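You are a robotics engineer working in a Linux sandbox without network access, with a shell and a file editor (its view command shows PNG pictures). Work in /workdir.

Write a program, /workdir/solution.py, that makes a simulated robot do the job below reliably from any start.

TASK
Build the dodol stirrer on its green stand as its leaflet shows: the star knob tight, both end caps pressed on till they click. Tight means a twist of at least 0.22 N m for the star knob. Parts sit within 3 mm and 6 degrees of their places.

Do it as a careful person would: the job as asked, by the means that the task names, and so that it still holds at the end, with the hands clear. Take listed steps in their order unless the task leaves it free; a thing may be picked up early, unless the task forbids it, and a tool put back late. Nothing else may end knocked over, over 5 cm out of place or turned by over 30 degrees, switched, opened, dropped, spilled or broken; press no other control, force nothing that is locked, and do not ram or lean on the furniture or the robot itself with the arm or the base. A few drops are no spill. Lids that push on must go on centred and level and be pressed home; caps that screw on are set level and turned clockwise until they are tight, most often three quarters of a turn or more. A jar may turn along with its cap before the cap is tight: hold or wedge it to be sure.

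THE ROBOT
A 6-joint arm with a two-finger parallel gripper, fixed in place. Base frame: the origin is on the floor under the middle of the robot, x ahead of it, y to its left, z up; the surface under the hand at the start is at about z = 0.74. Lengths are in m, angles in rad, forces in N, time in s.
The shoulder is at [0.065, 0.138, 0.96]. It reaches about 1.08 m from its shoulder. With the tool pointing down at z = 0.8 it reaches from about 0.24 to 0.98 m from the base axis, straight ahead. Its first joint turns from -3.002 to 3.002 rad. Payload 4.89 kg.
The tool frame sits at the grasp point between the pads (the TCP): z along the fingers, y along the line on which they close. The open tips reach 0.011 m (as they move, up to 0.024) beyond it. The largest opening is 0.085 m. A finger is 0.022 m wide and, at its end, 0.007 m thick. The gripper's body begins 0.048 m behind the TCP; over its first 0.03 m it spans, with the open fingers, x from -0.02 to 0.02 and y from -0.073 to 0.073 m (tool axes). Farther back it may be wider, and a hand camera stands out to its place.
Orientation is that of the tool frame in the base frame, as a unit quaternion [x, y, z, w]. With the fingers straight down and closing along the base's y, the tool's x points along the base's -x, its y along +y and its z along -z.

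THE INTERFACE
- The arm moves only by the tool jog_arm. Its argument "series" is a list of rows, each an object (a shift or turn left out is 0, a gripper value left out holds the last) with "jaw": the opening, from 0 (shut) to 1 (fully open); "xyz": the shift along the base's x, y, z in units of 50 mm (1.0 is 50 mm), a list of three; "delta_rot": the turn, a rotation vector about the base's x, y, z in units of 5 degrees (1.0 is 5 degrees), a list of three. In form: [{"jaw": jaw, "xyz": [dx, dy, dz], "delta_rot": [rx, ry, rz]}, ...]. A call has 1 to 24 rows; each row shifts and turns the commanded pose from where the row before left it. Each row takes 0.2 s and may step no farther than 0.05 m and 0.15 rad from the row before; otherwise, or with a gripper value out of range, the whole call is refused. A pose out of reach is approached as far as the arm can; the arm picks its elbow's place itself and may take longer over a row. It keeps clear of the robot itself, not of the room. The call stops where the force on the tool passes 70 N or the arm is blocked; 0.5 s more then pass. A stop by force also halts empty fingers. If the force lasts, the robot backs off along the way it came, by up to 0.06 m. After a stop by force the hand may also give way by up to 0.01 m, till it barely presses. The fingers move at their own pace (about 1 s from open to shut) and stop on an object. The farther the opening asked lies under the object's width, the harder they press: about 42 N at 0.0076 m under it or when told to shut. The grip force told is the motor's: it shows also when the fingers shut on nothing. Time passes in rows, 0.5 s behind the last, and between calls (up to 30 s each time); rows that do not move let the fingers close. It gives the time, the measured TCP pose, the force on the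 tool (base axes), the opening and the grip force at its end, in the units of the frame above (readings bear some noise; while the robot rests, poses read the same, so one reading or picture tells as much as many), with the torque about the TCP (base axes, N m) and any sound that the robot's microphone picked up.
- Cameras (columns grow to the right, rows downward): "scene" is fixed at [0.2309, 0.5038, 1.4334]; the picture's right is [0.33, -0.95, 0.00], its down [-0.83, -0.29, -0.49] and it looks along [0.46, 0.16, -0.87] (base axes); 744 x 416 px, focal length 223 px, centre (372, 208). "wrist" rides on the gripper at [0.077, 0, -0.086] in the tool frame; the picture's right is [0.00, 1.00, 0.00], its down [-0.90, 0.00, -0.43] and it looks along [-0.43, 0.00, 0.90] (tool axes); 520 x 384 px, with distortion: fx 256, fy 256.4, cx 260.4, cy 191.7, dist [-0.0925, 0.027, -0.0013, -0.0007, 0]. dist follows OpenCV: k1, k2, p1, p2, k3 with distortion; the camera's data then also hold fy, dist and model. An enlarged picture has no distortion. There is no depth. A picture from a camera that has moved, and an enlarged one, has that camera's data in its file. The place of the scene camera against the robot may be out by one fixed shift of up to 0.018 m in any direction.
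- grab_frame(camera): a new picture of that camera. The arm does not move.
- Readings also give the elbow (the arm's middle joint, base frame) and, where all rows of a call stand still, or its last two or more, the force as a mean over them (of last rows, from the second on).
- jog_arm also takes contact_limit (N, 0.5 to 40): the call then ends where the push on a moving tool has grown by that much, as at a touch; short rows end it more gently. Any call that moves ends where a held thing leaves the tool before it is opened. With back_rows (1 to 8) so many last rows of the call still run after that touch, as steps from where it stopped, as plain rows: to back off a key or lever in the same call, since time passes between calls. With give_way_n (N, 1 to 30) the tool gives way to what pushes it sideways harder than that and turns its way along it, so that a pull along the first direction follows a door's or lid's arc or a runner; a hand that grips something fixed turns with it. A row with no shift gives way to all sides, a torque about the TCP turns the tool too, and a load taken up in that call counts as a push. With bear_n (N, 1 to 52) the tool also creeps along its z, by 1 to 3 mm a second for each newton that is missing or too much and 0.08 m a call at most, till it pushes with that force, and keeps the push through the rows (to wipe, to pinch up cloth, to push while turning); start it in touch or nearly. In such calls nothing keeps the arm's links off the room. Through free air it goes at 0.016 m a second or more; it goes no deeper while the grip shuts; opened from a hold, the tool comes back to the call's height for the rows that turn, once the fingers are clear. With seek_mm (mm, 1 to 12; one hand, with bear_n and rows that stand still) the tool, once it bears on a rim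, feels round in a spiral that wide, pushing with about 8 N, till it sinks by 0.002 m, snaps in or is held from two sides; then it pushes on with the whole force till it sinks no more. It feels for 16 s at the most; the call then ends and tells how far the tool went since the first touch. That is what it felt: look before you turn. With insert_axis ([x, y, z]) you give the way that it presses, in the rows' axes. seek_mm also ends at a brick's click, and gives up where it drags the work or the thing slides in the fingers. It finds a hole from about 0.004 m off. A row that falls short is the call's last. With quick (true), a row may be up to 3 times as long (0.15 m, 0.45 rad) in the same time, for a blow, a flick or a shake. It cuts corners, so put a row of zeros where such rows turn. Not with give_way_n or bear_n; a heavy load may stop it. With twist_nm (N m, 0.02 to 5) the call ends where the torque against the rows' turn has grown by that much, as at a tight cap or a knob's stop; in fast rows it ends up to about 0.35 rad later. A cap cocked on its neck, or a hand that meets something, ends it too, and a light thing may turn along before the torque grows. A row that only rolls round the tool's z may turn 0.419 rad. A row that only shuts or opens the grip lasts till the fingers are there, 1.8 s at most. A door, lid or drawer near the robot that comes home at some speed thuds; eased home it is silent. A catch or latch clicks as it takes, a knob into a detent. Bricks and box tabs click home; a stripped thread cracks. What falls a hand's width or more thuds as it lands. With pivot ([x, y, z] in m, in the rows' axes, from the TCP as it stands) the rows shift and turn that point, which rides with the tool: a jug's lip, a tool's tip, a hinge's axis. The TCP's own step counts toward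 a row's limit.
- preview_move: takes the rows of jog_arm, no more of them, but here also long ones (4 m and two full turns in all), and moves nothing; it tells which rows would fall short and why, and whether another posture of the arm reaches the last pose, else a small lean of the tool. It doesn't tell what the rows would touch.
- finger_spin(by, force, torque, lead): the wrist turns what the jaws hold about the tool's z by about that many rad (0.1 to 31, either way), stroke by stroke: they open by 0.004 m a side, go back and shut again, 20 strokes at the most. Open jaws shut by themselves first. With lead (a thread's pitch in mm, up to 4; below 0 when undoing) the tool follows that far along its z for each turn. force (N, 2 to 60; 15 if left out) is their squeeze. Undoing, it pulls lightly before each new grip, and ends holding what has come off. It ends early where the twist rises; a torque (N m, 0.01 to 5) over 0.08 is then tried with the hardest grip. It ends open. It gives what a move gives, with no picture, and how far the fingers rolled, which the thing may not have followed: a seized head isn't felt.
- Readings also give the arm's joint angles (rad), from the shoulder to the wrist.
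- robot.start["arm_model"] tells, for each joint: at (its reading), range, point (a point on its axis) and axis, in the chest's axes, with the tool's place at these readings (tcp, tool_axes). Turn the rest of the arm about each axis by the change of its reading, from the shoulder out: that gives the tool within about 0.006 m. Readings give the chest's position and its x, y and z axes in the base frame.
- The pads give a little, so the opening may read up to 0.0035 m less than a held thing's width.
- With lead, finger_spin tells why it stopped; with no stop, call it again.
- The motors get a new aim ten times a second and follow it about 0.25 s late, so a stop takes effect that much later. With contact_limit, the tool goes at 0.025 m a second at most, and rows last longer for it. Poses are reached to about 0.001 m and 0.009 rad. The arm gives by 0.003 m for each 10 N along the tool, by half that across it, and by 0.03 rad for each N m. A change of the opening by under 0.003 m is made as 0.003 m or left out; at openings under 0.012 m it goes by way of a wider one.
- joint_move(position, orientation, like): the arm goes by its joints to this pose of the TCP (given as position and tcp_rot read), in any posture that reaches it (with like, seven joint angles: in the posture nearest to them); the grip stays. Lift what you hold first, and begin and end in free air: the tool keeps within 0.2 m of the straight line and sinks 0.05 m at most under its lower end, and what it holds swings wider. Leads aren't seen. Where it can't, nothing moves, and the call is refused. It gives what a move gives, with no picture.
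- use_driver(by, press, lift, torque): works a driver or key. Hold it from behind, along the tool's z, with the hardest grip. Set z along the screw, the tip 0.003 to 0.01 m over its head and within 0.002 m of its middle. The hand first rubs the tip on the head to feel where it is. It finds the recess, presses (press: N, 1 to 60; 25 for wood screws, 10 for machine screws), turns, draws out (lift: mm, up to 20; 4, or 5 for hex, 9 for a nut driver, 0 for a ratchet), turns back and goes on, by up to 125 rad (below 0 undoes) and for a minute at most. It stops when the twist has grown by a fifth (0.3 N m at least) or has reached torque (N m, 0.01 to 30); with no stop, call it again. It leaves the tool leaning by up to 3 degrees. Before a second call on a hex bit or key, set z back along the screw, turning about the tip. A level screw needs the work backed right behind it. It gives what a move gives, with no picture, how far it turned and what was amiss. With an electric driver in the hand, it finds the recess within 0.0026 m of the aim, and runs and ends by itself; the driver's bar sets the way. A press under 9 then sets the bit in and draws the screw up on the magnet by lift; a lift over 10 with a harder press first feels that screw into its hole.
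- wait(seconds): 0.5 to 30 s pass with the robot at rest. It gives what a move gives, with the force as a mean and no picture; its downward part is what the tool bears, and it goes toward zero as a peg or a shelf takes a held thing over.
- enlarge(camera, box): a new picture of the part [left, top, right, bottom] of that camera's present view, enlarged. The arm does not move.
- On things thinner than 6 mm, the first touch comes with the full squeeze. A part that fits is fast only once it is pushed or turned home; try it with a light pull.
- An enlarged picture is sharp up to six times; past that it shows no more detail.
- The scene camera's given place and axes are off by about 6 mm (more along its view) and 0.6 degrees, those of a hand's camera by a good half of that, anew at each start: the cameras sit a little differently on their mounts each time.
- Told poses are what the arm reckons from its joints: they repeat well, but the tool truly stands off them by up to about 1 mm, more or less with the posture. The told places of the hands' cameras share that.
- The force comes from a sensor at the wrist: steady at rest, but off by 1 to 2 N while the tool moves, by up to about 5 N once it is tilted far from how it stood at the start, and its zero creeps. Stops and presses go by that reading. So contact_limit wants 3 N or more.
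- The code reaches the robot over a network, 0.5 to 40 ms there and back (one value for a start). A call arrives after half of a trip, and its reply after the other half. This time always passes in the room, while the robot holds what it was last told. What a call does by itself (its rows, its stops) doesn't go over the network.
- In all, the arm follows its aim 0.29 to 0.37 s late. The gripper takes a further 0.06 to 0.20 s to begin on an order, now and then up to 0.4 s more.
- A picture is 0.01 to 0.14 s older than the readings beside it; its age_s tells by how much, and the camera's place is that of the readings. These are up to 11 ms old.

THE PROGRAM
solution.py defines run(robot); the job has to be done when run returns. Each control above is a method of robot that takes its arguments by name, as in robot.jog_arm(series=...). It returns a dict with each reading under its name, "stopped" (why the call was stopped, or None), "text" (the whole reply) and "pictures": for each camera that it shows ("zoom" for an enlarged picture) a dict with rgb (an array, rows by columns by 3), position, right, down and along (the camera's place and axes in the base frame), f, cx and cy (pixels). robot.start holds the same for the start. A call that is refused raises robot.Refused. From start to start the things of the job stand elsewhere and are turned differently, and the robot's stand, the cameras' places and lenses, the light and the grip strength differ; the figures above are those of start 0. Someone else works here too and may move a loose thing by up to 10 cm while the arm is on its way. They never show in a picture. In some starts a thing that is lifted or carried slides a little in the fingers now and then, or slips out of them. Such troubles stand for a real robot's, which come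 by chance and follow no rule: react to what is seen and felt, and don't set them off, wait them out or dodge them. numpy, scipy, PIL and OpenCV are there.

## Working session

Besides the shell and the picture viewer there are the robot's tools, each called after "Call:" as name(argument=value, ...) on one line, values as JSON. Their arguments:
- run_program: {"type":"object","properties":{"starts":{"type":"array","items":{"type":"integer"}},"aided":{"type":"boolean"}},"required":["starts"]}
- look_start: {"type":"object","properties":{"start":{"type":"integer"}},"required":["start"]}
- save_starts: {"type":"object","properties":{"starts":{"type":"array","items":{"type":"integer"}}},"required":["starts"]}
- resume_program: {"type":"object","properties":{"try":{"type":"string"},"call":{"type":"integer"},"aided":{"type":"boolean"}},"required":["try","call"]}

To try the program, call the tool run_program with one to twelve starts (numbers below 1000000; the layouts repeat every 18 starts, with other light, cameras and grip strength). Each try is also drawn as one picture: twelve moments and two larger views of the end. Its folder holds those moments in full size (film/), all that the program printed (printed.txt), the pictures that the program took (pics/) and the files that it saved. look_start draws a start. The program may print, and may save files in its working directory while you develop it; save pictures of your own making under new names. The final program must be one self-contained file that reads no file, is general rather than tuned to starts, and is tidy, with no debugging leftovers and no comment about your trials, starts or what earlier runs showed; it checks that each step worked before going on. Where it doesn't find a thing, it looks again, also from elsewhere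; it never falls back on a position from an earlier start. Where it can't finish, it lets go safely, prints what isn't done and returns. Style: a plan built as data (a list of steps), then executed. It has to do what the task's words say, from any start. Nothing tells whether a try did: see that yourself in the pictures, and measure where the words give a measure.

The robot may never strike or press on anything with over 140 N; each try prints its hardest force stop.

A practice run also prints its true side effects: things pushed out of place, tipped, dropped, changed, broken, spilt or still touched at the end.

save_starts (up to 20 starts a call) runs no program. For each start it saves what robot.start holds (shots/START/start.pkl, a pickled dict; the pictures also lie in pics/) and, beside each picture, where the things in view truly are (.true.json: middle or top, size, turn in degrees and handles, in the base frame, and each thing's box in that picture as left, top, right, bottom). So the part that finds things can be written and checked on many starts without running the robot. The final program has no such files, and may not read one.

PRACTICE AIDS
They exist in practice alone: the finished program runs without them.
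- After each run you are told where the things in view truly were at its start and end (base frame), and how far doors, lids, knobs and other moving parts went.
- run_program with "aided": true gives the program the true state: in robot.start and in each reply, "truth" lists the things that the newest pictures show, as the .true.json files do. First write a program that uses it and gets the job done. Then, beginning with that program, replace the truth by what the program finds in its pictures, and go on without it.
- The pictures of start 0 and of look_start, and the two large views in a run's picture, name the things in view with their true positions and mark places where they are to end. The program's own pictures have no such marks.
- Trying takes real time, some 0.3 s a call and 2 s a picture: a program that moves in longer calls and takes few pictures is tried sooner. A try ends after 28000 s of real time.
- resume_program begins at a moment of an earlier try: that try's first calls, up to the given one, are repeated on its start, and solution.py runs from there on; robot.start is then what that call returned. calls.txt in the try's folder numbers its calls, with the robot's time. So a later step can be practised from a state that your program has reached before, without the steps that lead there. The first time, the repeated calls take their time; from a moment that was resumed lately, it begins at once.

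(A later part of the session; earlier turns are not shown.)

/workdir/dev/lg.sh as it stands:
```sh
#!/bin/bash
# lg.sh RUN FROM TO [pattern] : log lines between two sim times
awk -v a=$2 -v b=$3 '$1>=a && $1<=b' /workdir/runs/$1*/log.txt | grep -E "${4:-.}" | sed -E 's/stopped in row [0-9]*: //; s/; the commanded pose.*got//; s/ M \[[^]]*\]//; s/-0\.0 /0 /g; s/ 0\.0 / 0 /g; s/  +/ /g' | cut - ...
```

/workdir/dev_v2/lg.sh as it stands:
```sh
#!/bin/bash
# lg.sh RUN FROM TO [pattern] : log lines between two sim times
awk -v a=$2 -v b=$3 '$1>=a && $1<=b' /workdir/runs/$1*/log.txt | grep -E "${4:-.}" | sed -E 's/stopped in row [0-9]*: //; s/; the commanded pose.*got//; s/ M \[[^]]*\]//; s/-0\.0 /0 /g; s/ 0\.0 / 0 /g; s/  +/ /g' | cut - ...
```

View /workdir/tmp/s.png

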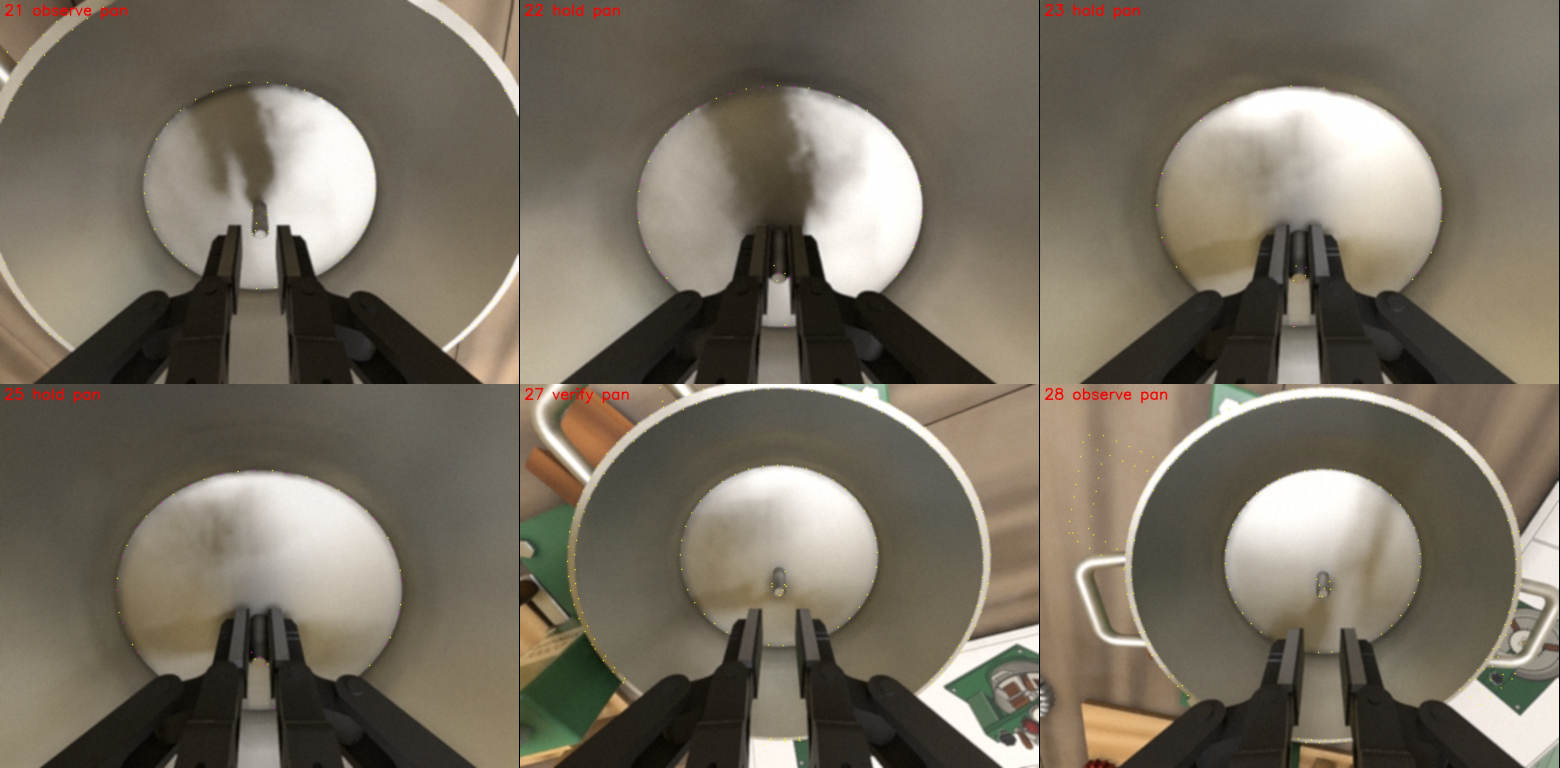

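```bash
cd /workdir/dev; ./lg.sh 013_start18 85 160 | grep -v confirm; echo ...; ./lg.sh 013_start18 600 690
```

```text
 86 now <508.6 -115.7 5.8 h131.9 t82.2> ERR -0 1 -1 y0 t1
 88 hole 0.016 1 #16
 88 now <522.9 38.7 0 h51.7 t0.0> level ERR -0 2 -0 y-0 t0
 88 stock 17 missing [] mount [0.12 -0.2 -0.054] [-5.0 0.95 0.31] walls 574.5 350.5
 88 pick star knob 0.57 w 39.0 slant 7.5 to <-90.0 -227.0 0 h44.9 t0.0> False
 94 observe star knob 0.83 0.77 0.79 #18
 94 now <103.9 -32.0 10.0 h57.3 t0.0> level ERR -1 2 1 y-30 t0
 96 observe star knob 0.84 0.79 0.98 #19
 96 now <104.0 -32.1 10.0 h57.3 t0.0> level ERR -0 2 1 y-30 t0
 99 down False [0.19 0.18 -0.29]
 101 shut 38.7 29.7 F [-0.1 0.1 0.5] w 38.7
 103 hold star knob 0.81 (-0.2 0.6 -0.1 | -0.1 -0.1 0.1) or 0.83 (0.2 0.5 -0.9 | -0.3 0.3 0.3) 38.7 ERR -0 1 0 y-30 t0 #20
 105 TROUBLE pan a part slipped in the fingers
 126 found star knob 0.71 <-22.8 -134.4 0 h60.0 t0.0> level
 133 now <-22.8 -134.4 0 h60.3 t0.0> level ERR -1 0 1 y-30 t0
 133 stock 24 missing [] mount [0.12 -0.2 -0.054] [-5.0 0.95 0.31] walls 574.5 350.5
 133 pick star knob 0.14 w 39.0 slant 0 to <-90.0 -227.0 0 h44.9 t0.0> False
 135 observe star knob 0.84 0.76 0.41 #25
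 135 now <-22.8 -134.3 0 h59.8 t0.0> level ERR -1 0 1 y30 t0
 136 observe star knob 0.82 0.73 0.77 #26
 136 now <-23.1 -134.3 0 h60.0 t0.0> level ERR -1 0 1 y-30 t0
 139 down False [0.61 0.2 0.55]
 141 shut 38.7 29.7 F [-0.4 0.1 0.6] w 38.7
 142 hold star knob 0.85 (-0.5 0.5 -0.1 | -0.1 0 -0.0) or 0.89 (-0.4 0.5 -1.1 | -0.2 1.8 -0.2) 38.7 ERR -2 1 1 y30 t0 #27
 144 hold star knob 0.89 (0.0 0.1 -0.1 | 0 0 -0.0) or 0.94 (0.0 0 -1.3 | 0 2.7 -0.2) 38.7 ERR -1 1 0 y29 t-1 #28
 147 hold star knob 0.86 (0.1 0 -0.1 | 0 0 -0.0) or 0.89 (0.1 0 -0.6 | 0 1.1 -0.2) 38.7 ERR -1 1 0 y30 t0 #29
 149 lower False [-0.11 -0.19 0.11] F [-1.0 -0.7 4.5] w 38.7
 156 observe star knob 0.8 0.71 1.3 #30
 156 now <-89.8 -227.4 0 h45.4 t0.0> level ERR -1 1 1 y-30 t0
 156 pick paddle 4.0 w 50.0 slant 60.0 to <260.0 30.1 10.0 h0.0 t0.0> False
 159 observe paddle 0.91 0.89 1.1 #31
 159 now <-36.7 -42.7 12.4 h-79.0 t83.6> level ERR -0 0 -0 y0 t1
...
 607 confirm paddle 0.82 0.84 #162
 607 now <259.6 30.7 10.0 h0.0 t0.0> level ERR -1 1 -0 y0 t0
 607 stock 163 missing [] mount [0.12 -0.2 -0.054] [-5.0 0.95 0.31] walls 574.5 350.5
 607 pick pan 0.22 w 10.0 slant 0 to <0 0 10.0 h0.0 t0.0> True
 610 observe pan 0.78 0.75 0.86 #164
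 610 now <0.4 0.3 10.0 h6.5 t0.0> level ERR -1 -0 -0 y-0 t0
 611 observe pan 0.71 0.7 3.6 #165
 611 now <0.3 0.2 10.0 h6.9 t0.0> level ERR -1 -0 -0 y-0 t0
 614 down False [0.3 0.37 -0.3]
 615 shut 10.0 29.7 F [-1.4 -0.6 0.3] w 10.0
 617 hold pan 0.72 (-0.5 0.4 -0.1 | -0.2 0.1 0.0) or 0.84 (-0.4 0.3 -0.7 | -0.3 -0.1 5.0) 10.0 ERR -1 0 0 y-0 t0 #166
 619 hold pan 0.87 (0 0.1 0 | 0 0 0.0) or 0.91 (0.2 0 0.1 | 0 -0.4 -5.0) 10.0 ERR -1 0 1 y-5 t0 #167
 619 parent stand 0 (0 0 0 | 0 0 0.0) #168
 621 hold pan 0.87 (0.0 0.1 0 | 0 0 0.0) or 0.96 (0.2 0 0.1 | 0 -0.4 -5.0) 10.0 ERR -1 0 1 y-5 t0 #169
 621 parent stand 0 (0 0 0 | 0 0 0.0) #170
 625 lower True [-0.36 -0.29 5.3] F [-2.4 0.2 -5.8] w 10.0
 630 work 6 None [0.012 -0.24 0.81] F [0.2 -0.3 0.2] w 9.6
 636 verify pan 0.7 (0.2 0.4 -0.1 | 0.4 0.4 2.6) ERR -1 -0 -0 y1 t1 #171
 636 parent pan 0.64 (0.5 0.3 0 | 0 0.0 0.1) ERR -1 -0 -0 y1 t0 #172
 636 pick paddle shaft 1.1 w 12.0 slant 7.5 to <0.5 0.3 15.0 h0.0 t0.0> True
 640 observe paddle shaft 0.72 0.75 1.6 #173
 640 now <289.3 204.7 0 h-83.9 t0.0> level ERR -0 2 0 y0 t0
 641 observe paddle shaft 0.71 0.74 1.5 #174
 641 now <289.2 204.6 0 h-83.8 t0.0> level ERR -1 2 0 y0 t0
 645 down False [0.52 0.029 -0.22]
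 647 shut 12.0 29.8 F [0.3 0.1 1.2] w 12.0
 649 hold paddle shaft 0.62 (-0.2 0.7 -0.1 | 0 -0.1 0.3) or 0.67 (0.5 0.5 -0.8 | -0.1 -0.5 0.4) 12.0 ERR -1 2 -0 y0 t0 #175
 650 TROUBLE paddle shaft a part slipped in the fingers
 670 confirm paddle shaft 0.38 0.14 #176
 673 confirm paddle shaft 0.32 0.11 #177
 673 found paddle shaft 0.5 <305.1 210.9 8.6 h42.8 t51.8> level
 681 confirm paddle shaft 0.66 0.66 #178
 681 square [0.27 0.24 0.72] #179
 681 now <305.1 211.3 8.6 h-77.1 t51.8> level ERR 0 1 0 y0 t-0
 681 stock 180 missing [] mount [0.12 -0.2 -0.054] [-5.0 0.95 0.31] walls 574.5 350.5
 681 TROUBLE paddle shaft no way to take the paddle shaft
```

```bash
cd /workdir/dev; ./lg.sh 013_start30 335 368;  echo ...; ./lg.sh 013_start30 745 800; echo ...; ./lg.sh 013_start30 905 1030; echo; ./lg.sh 013_start32 100 150
```

```text
 335 lower False [0.038 1.5 -0.93] F [-0.2 0.2 1.6] w 15.9
 341 verify paddle 0.84 (0 0 -0.6 | -0.1 0 -0.1) ERR -1 0 -1 y0 t0 #81
 341 parent paddle 0.82 (-0.5 0.2 0 | 0 0 0.1) ERR -1 -0 -0 y0 t0 #82
 341 pick paddle 10.5 w 16.0 slant 90.0 to <-193.2 -131.0 2.4 h89.9 t83.6> False
 345 observe paddle 0.81 0.81 1.2 #83
 345 now <321.2 189.5 2.4 h90.9 t83.6> level ERR -1 -0 -0 y-0 t1
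 347 observe paddle 0.8 0.8 0.92 #84
 347 now <321.2 189.9 2.4 h91.0 t83.6> level ERR -1 0 -0 y0 t1
 350 down False [-0.44 -0.21 -0.92]
 351 shut 15.9 20.7 F [-0.2 0.7 -0.2] w 15.9
 353 hold paddle 0.69 (-0.5 0.2 0 | 0.2 0.2 -0.1) or 0.72 (-0.8 0.2 -0.3 | 0.2 1.4 -0.1) 15.9 ERR -0 1 -1 y0 t-0 #85
 358 hold paddle 0.75 (0 0.2 0 | 0.1 0.1 0.0) or 0.76 (0 0.3 -0.4 | 0.1 0.6 0.0) 15.9 ERR 0 1 1 y0 t-0 #86
 361 hold paddle 0.76 (0.0 0.1 0 | 0.1 0.2 -0.0) or 0.77 (-0.4 0.1 0.1 | 0.2 1.1 0.1) 15.9 ERR -0 0 0 y0 t-0 #87
 364 lower False [0.11 0.18 0.79] F [-2.1 -0.1 3.8] w 15.9
 365 TROUBLE paddle a part slipped in the fingers
...
 746 hold large gear 0.71 (-0.1 0.3 0.2 | -0.1 0 -0.0) or 0.79 (-0.6 0.2 1.3 | -0.2 -0.1 -0.1) 26.7 ERR -0 -0 2 y1 t-1 #138
 750 hold large gear 0.67 (0 0.1 0.1 | 0 0 -0.1) or 0.72 (-0.3 0.1 1.0 | -0.1 -0.3 -0.1) 26.7 ERR 0 2 1 y0 t-1 #139
 750 parent paddle shaft 0.63 (0.3 0 0.0 | 0 0 1.2) ERR -0 1 -0 y1 t0 #140
 753 hold large gear 0.7 (0 0 0.1 | 0 0.0 -0.0) or 0.73 (-0.3 0 0.8 | 0 -0.1 -0.0) 26.7 ERR -0 1 1 y-0 t-1 #141
 753 parent paddle shaft 0.52 (0 -0.3 0 | 0 0 -0.7) ERR -0 1 -0 y1 t0 #142
 759 lower True [0.067 0 0.91] F [1.0 1.1 0.2] w 26.7
 759 home 0.61
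 762 verify large gear 0.76 (0.4 0.3 0.3 | 0.1 -0.1 -0.0) ERR 0 0 0 y-0 t0 #143
 762 parent large gear 0.77 (0.5 0.3 0 | 0 0 -0.0) ERR 0 0 -0 y-0 t0 #144
 762 pick small gear 0.56 w 24.0 slant 0 to <61.5 -0.3 130.0 h13.7 t0.0> True
 767 observe small gear 0.043 -0.22 3.1 #145
 767 TROUBLE small gear the small gear is not where it was seen
 786 confirm small gear 0.077 0.04 #146
 786 found small gear 0.65 <396.5 -291.7 0 h64.9 t0.0> level
 789 confirm small gear 0.72 0.8 #147
 789 now <396.4 -291.7 0 h64.7 t0.0> level ERR 0 1 0 y-0 t0
 789 stock 148 missing [] mount [0.074 0.43 -0.31] [-0.083 2.9 0.95] walls 577.5 350.5
 789 pick small gear 0.56 w 24.0 slant 0 to <61.5 -0.3 130.0 h13.7 t0.0> True
 792 observe small gear 0.84 0.82 0.94 #149
 792 now <396.3 -291.1 0 h64.3 t0.0> level ERR 0 1 0 y-1 t0
 794 observe small gear 0.85 0.83 0.22 #150
 794 now <396.3 -291.1 0 h64.3 t0.0> level ERR 0 1 0 y-1 t0
 797 down False [-1.3 -0.099 -0.48]
 799 shut 24.0 20.9 F [0.5 1.3 -0.5] w 24.0
 800 hold small gear 0.73 (-0.2 0.3 0 | 0 0.1 0.0) or 0.75 (-0.6 0.3 0.5 | 0 0.5 0.1) 24.0 ERR 0 1 0 y-1 t1 #151
...
 905 hold yellow end cap 0.77 (-0.1 0 0.0 | 0 0.2 -0.0) or 0.81 (-1.3 0 1.0 | 0 1.1 -0.0) 16.7 ERR -0 -1 2 y0 t-177 #178
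 905 parent paddle shaft 0.43 (-0.4 -0.1 0 | 0 0 0.0) ERR 0 0 -0 y1 t0 #179
 908 hold yellow end cap 0.77 (-0.1 0.1 0 | 0 0.2 -0.0) or 0.82 (-1.4 0.1 1.0 | 0 1.1 -0.0) 16.7 ERR -0 -1 2 y0 t-177 #180
 908 parent paddle shaft 0.61 (-0.1 0.2 0 | 0 0 -14.0) ERR -0 -3 -0 y-13 t0 #181
 911 lower True [0.52 0.21 11.1] F [0.2 0.4 0.1] w 16.7
 913 hold yellow end cap 0.78 (-0.1 0.1 0 | 0 0.1 -0.0) or 0.8 (-1.3 0 1.0 | 0 0.9 -0.0) 16.7 ERR -0 -1 1 y-0 t-176 #182
 913 parent paddle shaft 0.64 (0.1 0.1 0 | 0 0 3.1) ERR -0 -2 -0 y-10 t0 #183
 916 hold yellow end cap 0.78 (-0.1 0 0.0 | 0 0.1 -0.0) or 0.82 (-1.2 0 0.9 | 0 1.0 0.0) 16.7 ERR -0 -1 2 y0 t-176 #184
 916 parent paddle shaft 0.48 (0.0 0.2 0 | 0 0 0.1) ERR -0 -2 -0 y-10 t0 #185
 919 lower True [0.27 0.5 10.9] F [-0.1 1.2 1.4] w 16.7
 936 seek None [1.6 2.6 10.8] F [-1.6 -0.3 7.5] w 16.7
 943 hold yellow end cap 0.8 (-0.2 0 0 | 0 0.1 -0.0) or 0.82 (-1.1 0 0.7 | 0 1.0 -0.0) 16.7 ERR -0 -1 1 y0 t-177 #186
 943 parent paddle shaft 0.61 (0.0 -0.1 0 | 0 0.0 0.0) ERR -1 -2 -0 y-9 t0 #187
 945 hold yellow end cap 0.79 (0 -0.1 0 | 0 0.1 0.0) or 0.8 (-0.7 0 1.0 | 0 0 0.0) 16.7 ERR 0 -1 2 y-0 t-178 #188
 945 parent paddle shaft 0.53 (-0.2 0.1 0 | 0 0 6.0) ERR -1 0 -0 y-3 t0 #189
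 949 lower True [1.1 0.65 10.8] F [0.3 0.6 -0.2] w 16.7
 966 seek None [1.8 3.0 10.7] F [-1.9 -0.6 8.6] w 16.7
 972 hold yellow end cap 0.8 (-0.1 0 0 | 0 0.0 0.0) or 0.81 (-0.4 0 0.7 | 0 -0.3 0.0) 16.7 ERR -1 -1 2 y0 t-178 #190
 972 parent paddle shaft 0.51 (0.0 0.1 0 | 0 0 -0.0) ERR -1 0 -0 y-2 t0 #191
 975 hold yellow end cap 0.81 (0 0 0.0 | 0 0.1 -0.0) or 0.82 (-0.5 0 0.6 | 0 0.2 -0.0) 16.7 ERR -0 -0 2 y-0 t-178 #192
 975 parent paddle shaft 0.49 (0.1 -0.1 0 | 0 0.0 2.9) ERR -1 1 -0 y1 t0 #193
 978 lower True [0.27 0.6 10.8] F [-0.5 1.3 1.2] w 16.7
 996 seek None [1.2 2.5 10.7] F [-2.3 -0.9 7.0] w 16.7
 996 TROUBLE yellow end cap the yellow end cap does not go into its place
1025 confirm yellow end cap 0.93 0.95 #194
1025 hole 0.91 0.98 #195
1025 now <-119.4 -226.7 16.0 h-148.0 t180.0> level ERR -0 -1 0 y-0 t0
1025 stock 196 missing [] mount [0.074 0.43 -0.31] [-0.083 2.9 0.95] walls 577.5 350.5
1025 TROUBLE yellow end cap no way to take the yellow end cap

 101 hold star knob 0.9 (-0.1 0.1 0.1 | 0 0.1 -0.0) or 0.92 (-0.6 0.1 0.7 | 0 0.4 -0.1) 33.6 ERR -0 0 1 y29 t0 #20
 104 hold star knob 0.9 (0 0 0.1 | 0 0.1 -0.0) or 0.89 (-0.4 0 0.7 | 0 -0.1 -0.1) 33.6 ERR 0 -0 0 y30 t0 #21
 106 hold star knob 0.9 (-0.1 0 0.1 | 0 0.1 -0.0) or 0.89 (-0.4 0 0.7 | 0 -0.3 -0.2) 33.6 ERR 0 0 -0 y30 t0 #22
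 109 lower True [-0.45 0.59 3.1] F [0.5 0.1 0.5] w 33.6
 112 observe star knob 0.83 0.68 0.97 #23
 112 now <-84.2 -284.1 0 h44.8 t0.0> level ERR 0 0 0 y30 t0
 112 pick blue end cap 1.9 w 18.0 slant 7.5 to <468.0 -245.0 0 h45.0 t0.0> False
 117 observe blue end cap 0 -0.89 0.49 #24
 117 TROUBLE pan the blue end cap is not where it was seen
 138 confirm blue end cap 0.71 0.88 #25
 138 hole 0.047 0.98 #26
 138 now <129.4 -33.4 10.0 h40.2 t0.0> level ERR 1 0 0 y-0 t0
 138 stock 27 missing [] mount [0.035 -0.34 -0.022] [-1.4 4.9 -3.6] walls 577.5 347.5
 138 pick blue end cap 1.9 w 18.0 slant 7.5 to <468.0 -245.0 0 h45.0 t0.0> False
 143 observe blue end cap 0.75 0.033 0.36 #28
 143 TROUBLE pan the blue end cap is not where it was seen
```

```bash
cd /workdir/dev; cat rs.py t16.py; ./lg.sh 013_start30 0 905 "yellow|hole" | grep -v hold; ./lg.sh 013_start32 840 905; ./lg.sh 013_start34 110 160;  ./lg.sh 013_start34 915 960
```

```text
"""restores a worker from a debug pickle (development only)"""
import pickle,glob,sys,time
from measure import draw
from sheet import sheet
import p8_survey,p9_work
from p9_work import *
for m in (p8_survey,p9_work): m.note=lambda *a,**k:None; m.motion=lambda *a:0; m.snapshot=lambda *a:None
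KINDS={k.name:k for k in (STAND,BOARD,LEAFLET,PAN,SHAFT,PADDLE,ARM,KNOB,BUSH,LARGE,SMALL,CRANK,YELLOW,BLUE,SQUARE)}
class R: pass
def unpack(d,w):
    rgb=cv2.imdecode(d['jpg'],1); t=d['told']
    v=View(dict(rgb=rgb,right=t[:3,0],down=t[:3,1],along=t[:3,2],position=t[:3,3],f=d['f'],cx=d['centre'][0]+0.5,cy=d['centre'][1]+0.5),w.driver.cameras[d['cam']])
    v.hidden=d['hidden'].astype(float); v.tool=d['tool']; return v
def restore(run,name):
    run=glob.glob('/workdir/runs/'+run+'*')[0]
    name='%03d'%name if isinstance(name,int) else name
    D=pickle.load(open(f'{run}/dbg/{name}.pkl','rb')); r=R(); r.start=pickle.load(open(f'{run}/dbg/start.pkl','rb'))
    w=Worker(r,leaflet_plan()); w.driver.reply=D['reply']
    for k,(m,t) in D['cams'].items(): w.driver.cameras[k].mount=m; w.driver.cameras[k].table=t
    things=[]
    for n,T,fitted,level,held in D['things']:
        th=Thing(KINDS[n],T); th.fitted,th.level,th.sure=fitted,level,True; things.append(th)
        if held: w.held=th; w.grip=D['grip']; w.width=w.driver.width
    room=w.lookout.room=Room(things[0],things); room.side,room.back,room.unseen_height=D['side'],D['back'],0
    for s in w.plan:
        c=[t for t in things if t.fitted and t.kind is s.kind and apart(s.kind,t.T,w.seat(s))<0.02 or t.fitted and t.kind is s.kind and s.kind is not PADDLE]
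        if c: s.thing=c[0]
    w.D=D; w.view=unpack(D['view'],w) if 'view' in D else None; w.views=[unpack(v,w) for v in D.get('views',[])]
    w.show=[(KINDS[n],T) for n,T in D.get('show',[])]
    return w
def L(w,T):
    T=inv(w.room.frame)@T; return '<%.1f %.1f %.1f h%.1f t%.1f>'%(*T[:3,3]/MM,heading(T)/DEG,tilt(T)/DEG)
"""why no grip?"""
from t14 import *
from collections import Counter
def why(w,th,without=()):
    sp=w.lookout.space([th,*without]); T=th.T; F=inv(w.room.frame)@T
    print('axes',F[:3,:3].T.round(2).tolist(),(F[:3,3]*1000).round(), 'reach',np.linalg.norm((th.middle-sp.arm.base)[:2]).round(3))
    c=Counter()
    for g in grips(th.kind):
        for tw in twins(th.kind,T):
            tool=tw@g.T
            if awkwardness(tool[2,:3])==np.inf: continue
            lo,hi=sp.arm.joints(tool),sp.arm.joints(moved(tool,0.09*EZ))
            r='reach' if lo is None else 'reachhi' if hi is None else 'hand' if jaw_room(sp,tool,g.width)[0]==np.inf else 'arm' if strain(sp,tool,g.width)==np.inf else 'fit' if not g.fits else 'back' if not all(g.clear(g.width+JAW_CLEARANCE,way*MM*tw[:3,:3].T@way_out(tool)) for way in (10,30)) else 'ok'
            c[round(g.width*1000),r]+=1
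    print(sorted(c.items()))
if __name__=='__main__':
  for n,p in ((19,(0.248,0.171)),(34,(0.341,0.182)),(34,(0.132,0.108))):
    w=worker(n); th=min(w.room.all(PADDLE),key=lambda t:np.linalg.norm((inv(w.room.frame)@t.T)[:2,3]-p)); why(w,th,w.room.all(SHAFT))
 29 found yellow end cap 0.86 <206.9 87.6 8.9 h41.9 t89.6> level
 88 confirm yellow end cap 0.86 0.87 #13
 90 hole 0.33 -0.57 #14
 92 hole 0.02 0.98 #16
 851 pick yellow end cap 9.0 w 18.0 slant 90.0 to <-97.6 -196.9 8.8 h-45.1 t89.6> False
 857 observe yellow end cap 0.88 0.85 1.5 #167
 858 observe yellow end cap 0.83 0.8 1.7 #168
 882 observe yellow end cap 0.88 0.86 2.3 #172
 882 pick yellow end cap 4.0 w 18.0 slant 22.5 to <0.9 0.2 152.0 h0.0 t0.0> True
 889 observe yellow end cap 0.86 0.84 3.0 #173
 889 pick yellow end cap 5.3 w 18.0 slant 45.0 to <0.9 0.2 152.0 h0.0 t0.0> True
 891 observe yellow end cap 0.78 0.74 2.5 #174
 891 pick yellow end cap 4.0 w 18.0 slant 22.5 to <0.9 0.2 152.0 h0.0 t0.0> True
 892 observe yellow end cap 0.86 0.83 1.3 #175
 894 observe yellow end cap 0.87 0.83 1.3 #176
 856 spin -2.1 the twist at the wrist rose to the torque asked for F [0.2 -0.1 -0.5] w 50.8
 859 verify star knob 0.85 (0 -0.1 0.2 | 0 0.0 47.7) ERR 1 0 0 y-29 t0 #155
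 859 parent star knob 0.84 (-0.1 0 0.0 | 0 0.0 -0.3) ERR 1 0 0 y-30 t0 #156
 859 pick brass bush 0.54 w 31.6 slant 0 to <-0.2 -1.4 105.5 h0.0 t0.0> True
 863 observe brass bush 0.94 0.89 0.3 #157
 863 now <386.6 -306.6 0 h43.2 t0.0> level ERR 1 0 1 y0 t0
 864 observe brass bush 0.94 0.95 0.41 #158
 864 now <386.3 -306.4 0 h42.1 t0.0> level ERR 0 0 0 y0 t0
 867 down False [0.32 0.48 0.51]
 869 shut 32.1 24.1 F [-0.2 0 -0.1] w 32.1
 871 hold brass bush 0.95 (0.0 0.1 0 | 0 0 -0.0) or 0.95 (0 0.1 -0.2 | 0 0.4 0.0) 32.1 ERR -0 0 -0 y-0 t0 #159
 873 SOUND thud
 873 TROUBLE brass bush a part slipped in the fingers
 892 confirm brass bush 0.24 0.23 #160
 895 confirm brass bush 0.049 0.18 #161
 895 found brass bush 0.77 <436.3 -280.7 23.0 h-63.4 t180.0> level
 900 confirm brass bush 0.86 0.9 #162
 900 now <436.3 -280.8 23.0 h180.0 t180.0> level ERR 1 0 1 y0 t0
 900 stock 163 missing [] mount [0.035 -0.34 -0.022] [-1.4 4.9 -3.6] walls 577.5 347.5
 900 TROUBLE brass bush no way to take the brass bush
 112 lower False [-0.054 -0.098 0.25] F [0.8 -0.9 3.0] w 38.7
 118 observe star knob 0.84 0.76 0.78 #23
 118 now <-135.1 -242.1 0 h45.3 t0.0> level ERR -1 0 1 y-30 t0
 118 pick yellow end cap 1.4 w 18.0 slant 15.0 to <-249.0 -281.0 0 h45.0 t0.0> False
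 123 observe yellow end cap 0.95 0.98 0.64 #24
 123 now <109.7 36.7 10.0 h57.3 t0.0> level ERR 0 0 -0 y0 t0
 125 observe yellow end cap 0.95 0.98 1.0 #25
 125 now <109.8 36.8 10.0 h58.8 t0.0> level ERR 0 0 0 y0 t0
 128 down False [0.14 0.48 0.28]
 129 shut 17.7 30.9 F [0.2 -0.4 -0.8] w 17.7
 131 TROUBLE pan a part slipped in the fingers
 152 confirm yellow end cap 0.83 0.24 #26
 152 hole 0 0.98 #27
 152 now <113.1 34.3 10.0 h45.2 t0.0> level ERR 0 -0 -0 y0 t0
 152 stock 28 missing [] mount [0.017 -0.27 -0.24] [-2.8 -3.3 -4.6] walls 577.5 350.5
 152 pick yellow end cap 1.6 w 18.0 slant 15.0 to <-249.0 -281.0 0 h45.0 t0.0> False
 155 observe yellow end cap 0.89 0.87 0.86 #29
 155 now <112.7 34.3 10.0 h46.1 t0.0> level ERR -0 -0 -0 y-0 t0
 156 observe yellow end cap 0.87 0.87 0.85 #30
 156 now <112.7 34.2 10.0 h45.7 t0.0> level ERR -0 -0 -0 y-0 t0
 160 down False [-0.084 -0.41 -0.41]
 915 verify large gear 0.8 (-0.2 -0.1 -0.3 | -0.1 -0.2 -0.1) ERR -0 -0 -0 y-0 t0 #180
 915 parent large gear 0.77 (-0.1 -0.2 0 | 0 0 -0.0) ERR -0 -0 -0 y-0 t0 #181
 915 pick small gear 1.3 w 24.0 slant 22.5 to <60.8 1.0 130.0 h13.2 t0.0> True
 921 observe small gear 0.79 0.81 0.7 #182
 921 now <525.3 -194.8 0 h87.1 t0.0> level ERR 0 0 0 y0 t0
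 922 observe small gear 0.77 0.78 0.69 #183
 922 now <525.1 -194.6 0 h87.2 t0.0> level ERR 0 0 0 y0 t0
 926 down False [-0.37 0 0.44]
 927 shut 23.9 31.2 F [0.0 -0.8 0.4] w 23.9
 929 hold small gear 0.74 (-0.6 0.4 0 | -0.1 0.3 0.0) or 0.75 (-1.2 0.3 0.4 | -0.1 1.1 0.0) 23.9 ERR -0 0 1 y0 t0 #184
 932 SOUND thud
 932 TROUBLE small gear a part slipped in the fingers
 951 confirm small gear 0.025 0.21 #185
 951 found small gear 0.62 <294.4 -22.0 8.0 h96.3 t0.0> level
 954 confirm small gear 0.66 0.78 #186
 954 now <294.2 -21.9 8.0 h96.0 t0.0> level ERR -1 -0 0 y0 t0
 954 stock 187 missing [] mount [0.017 -0.27 -0.24] [-2.8 -3.3 -4.6] walls 577.5 350.5
 954 pick small gear 0.71 w 24.0 slant 0 to <60.8 1.0 130.0 h13.2 t0.0> True
 958 observe small gear 0.84 0.77 0.92 #188
 958 now <294.3 -21.7 8.0 h96.3 t0.0> level ERR -1 -0 0 y0 t0
 959 observe small gear 0.82 0.75 0.97 #189
 959 now <294.3 -21.3 8.0 h96.3 t0.0> level ERR -1 0 0 y0 t0
```

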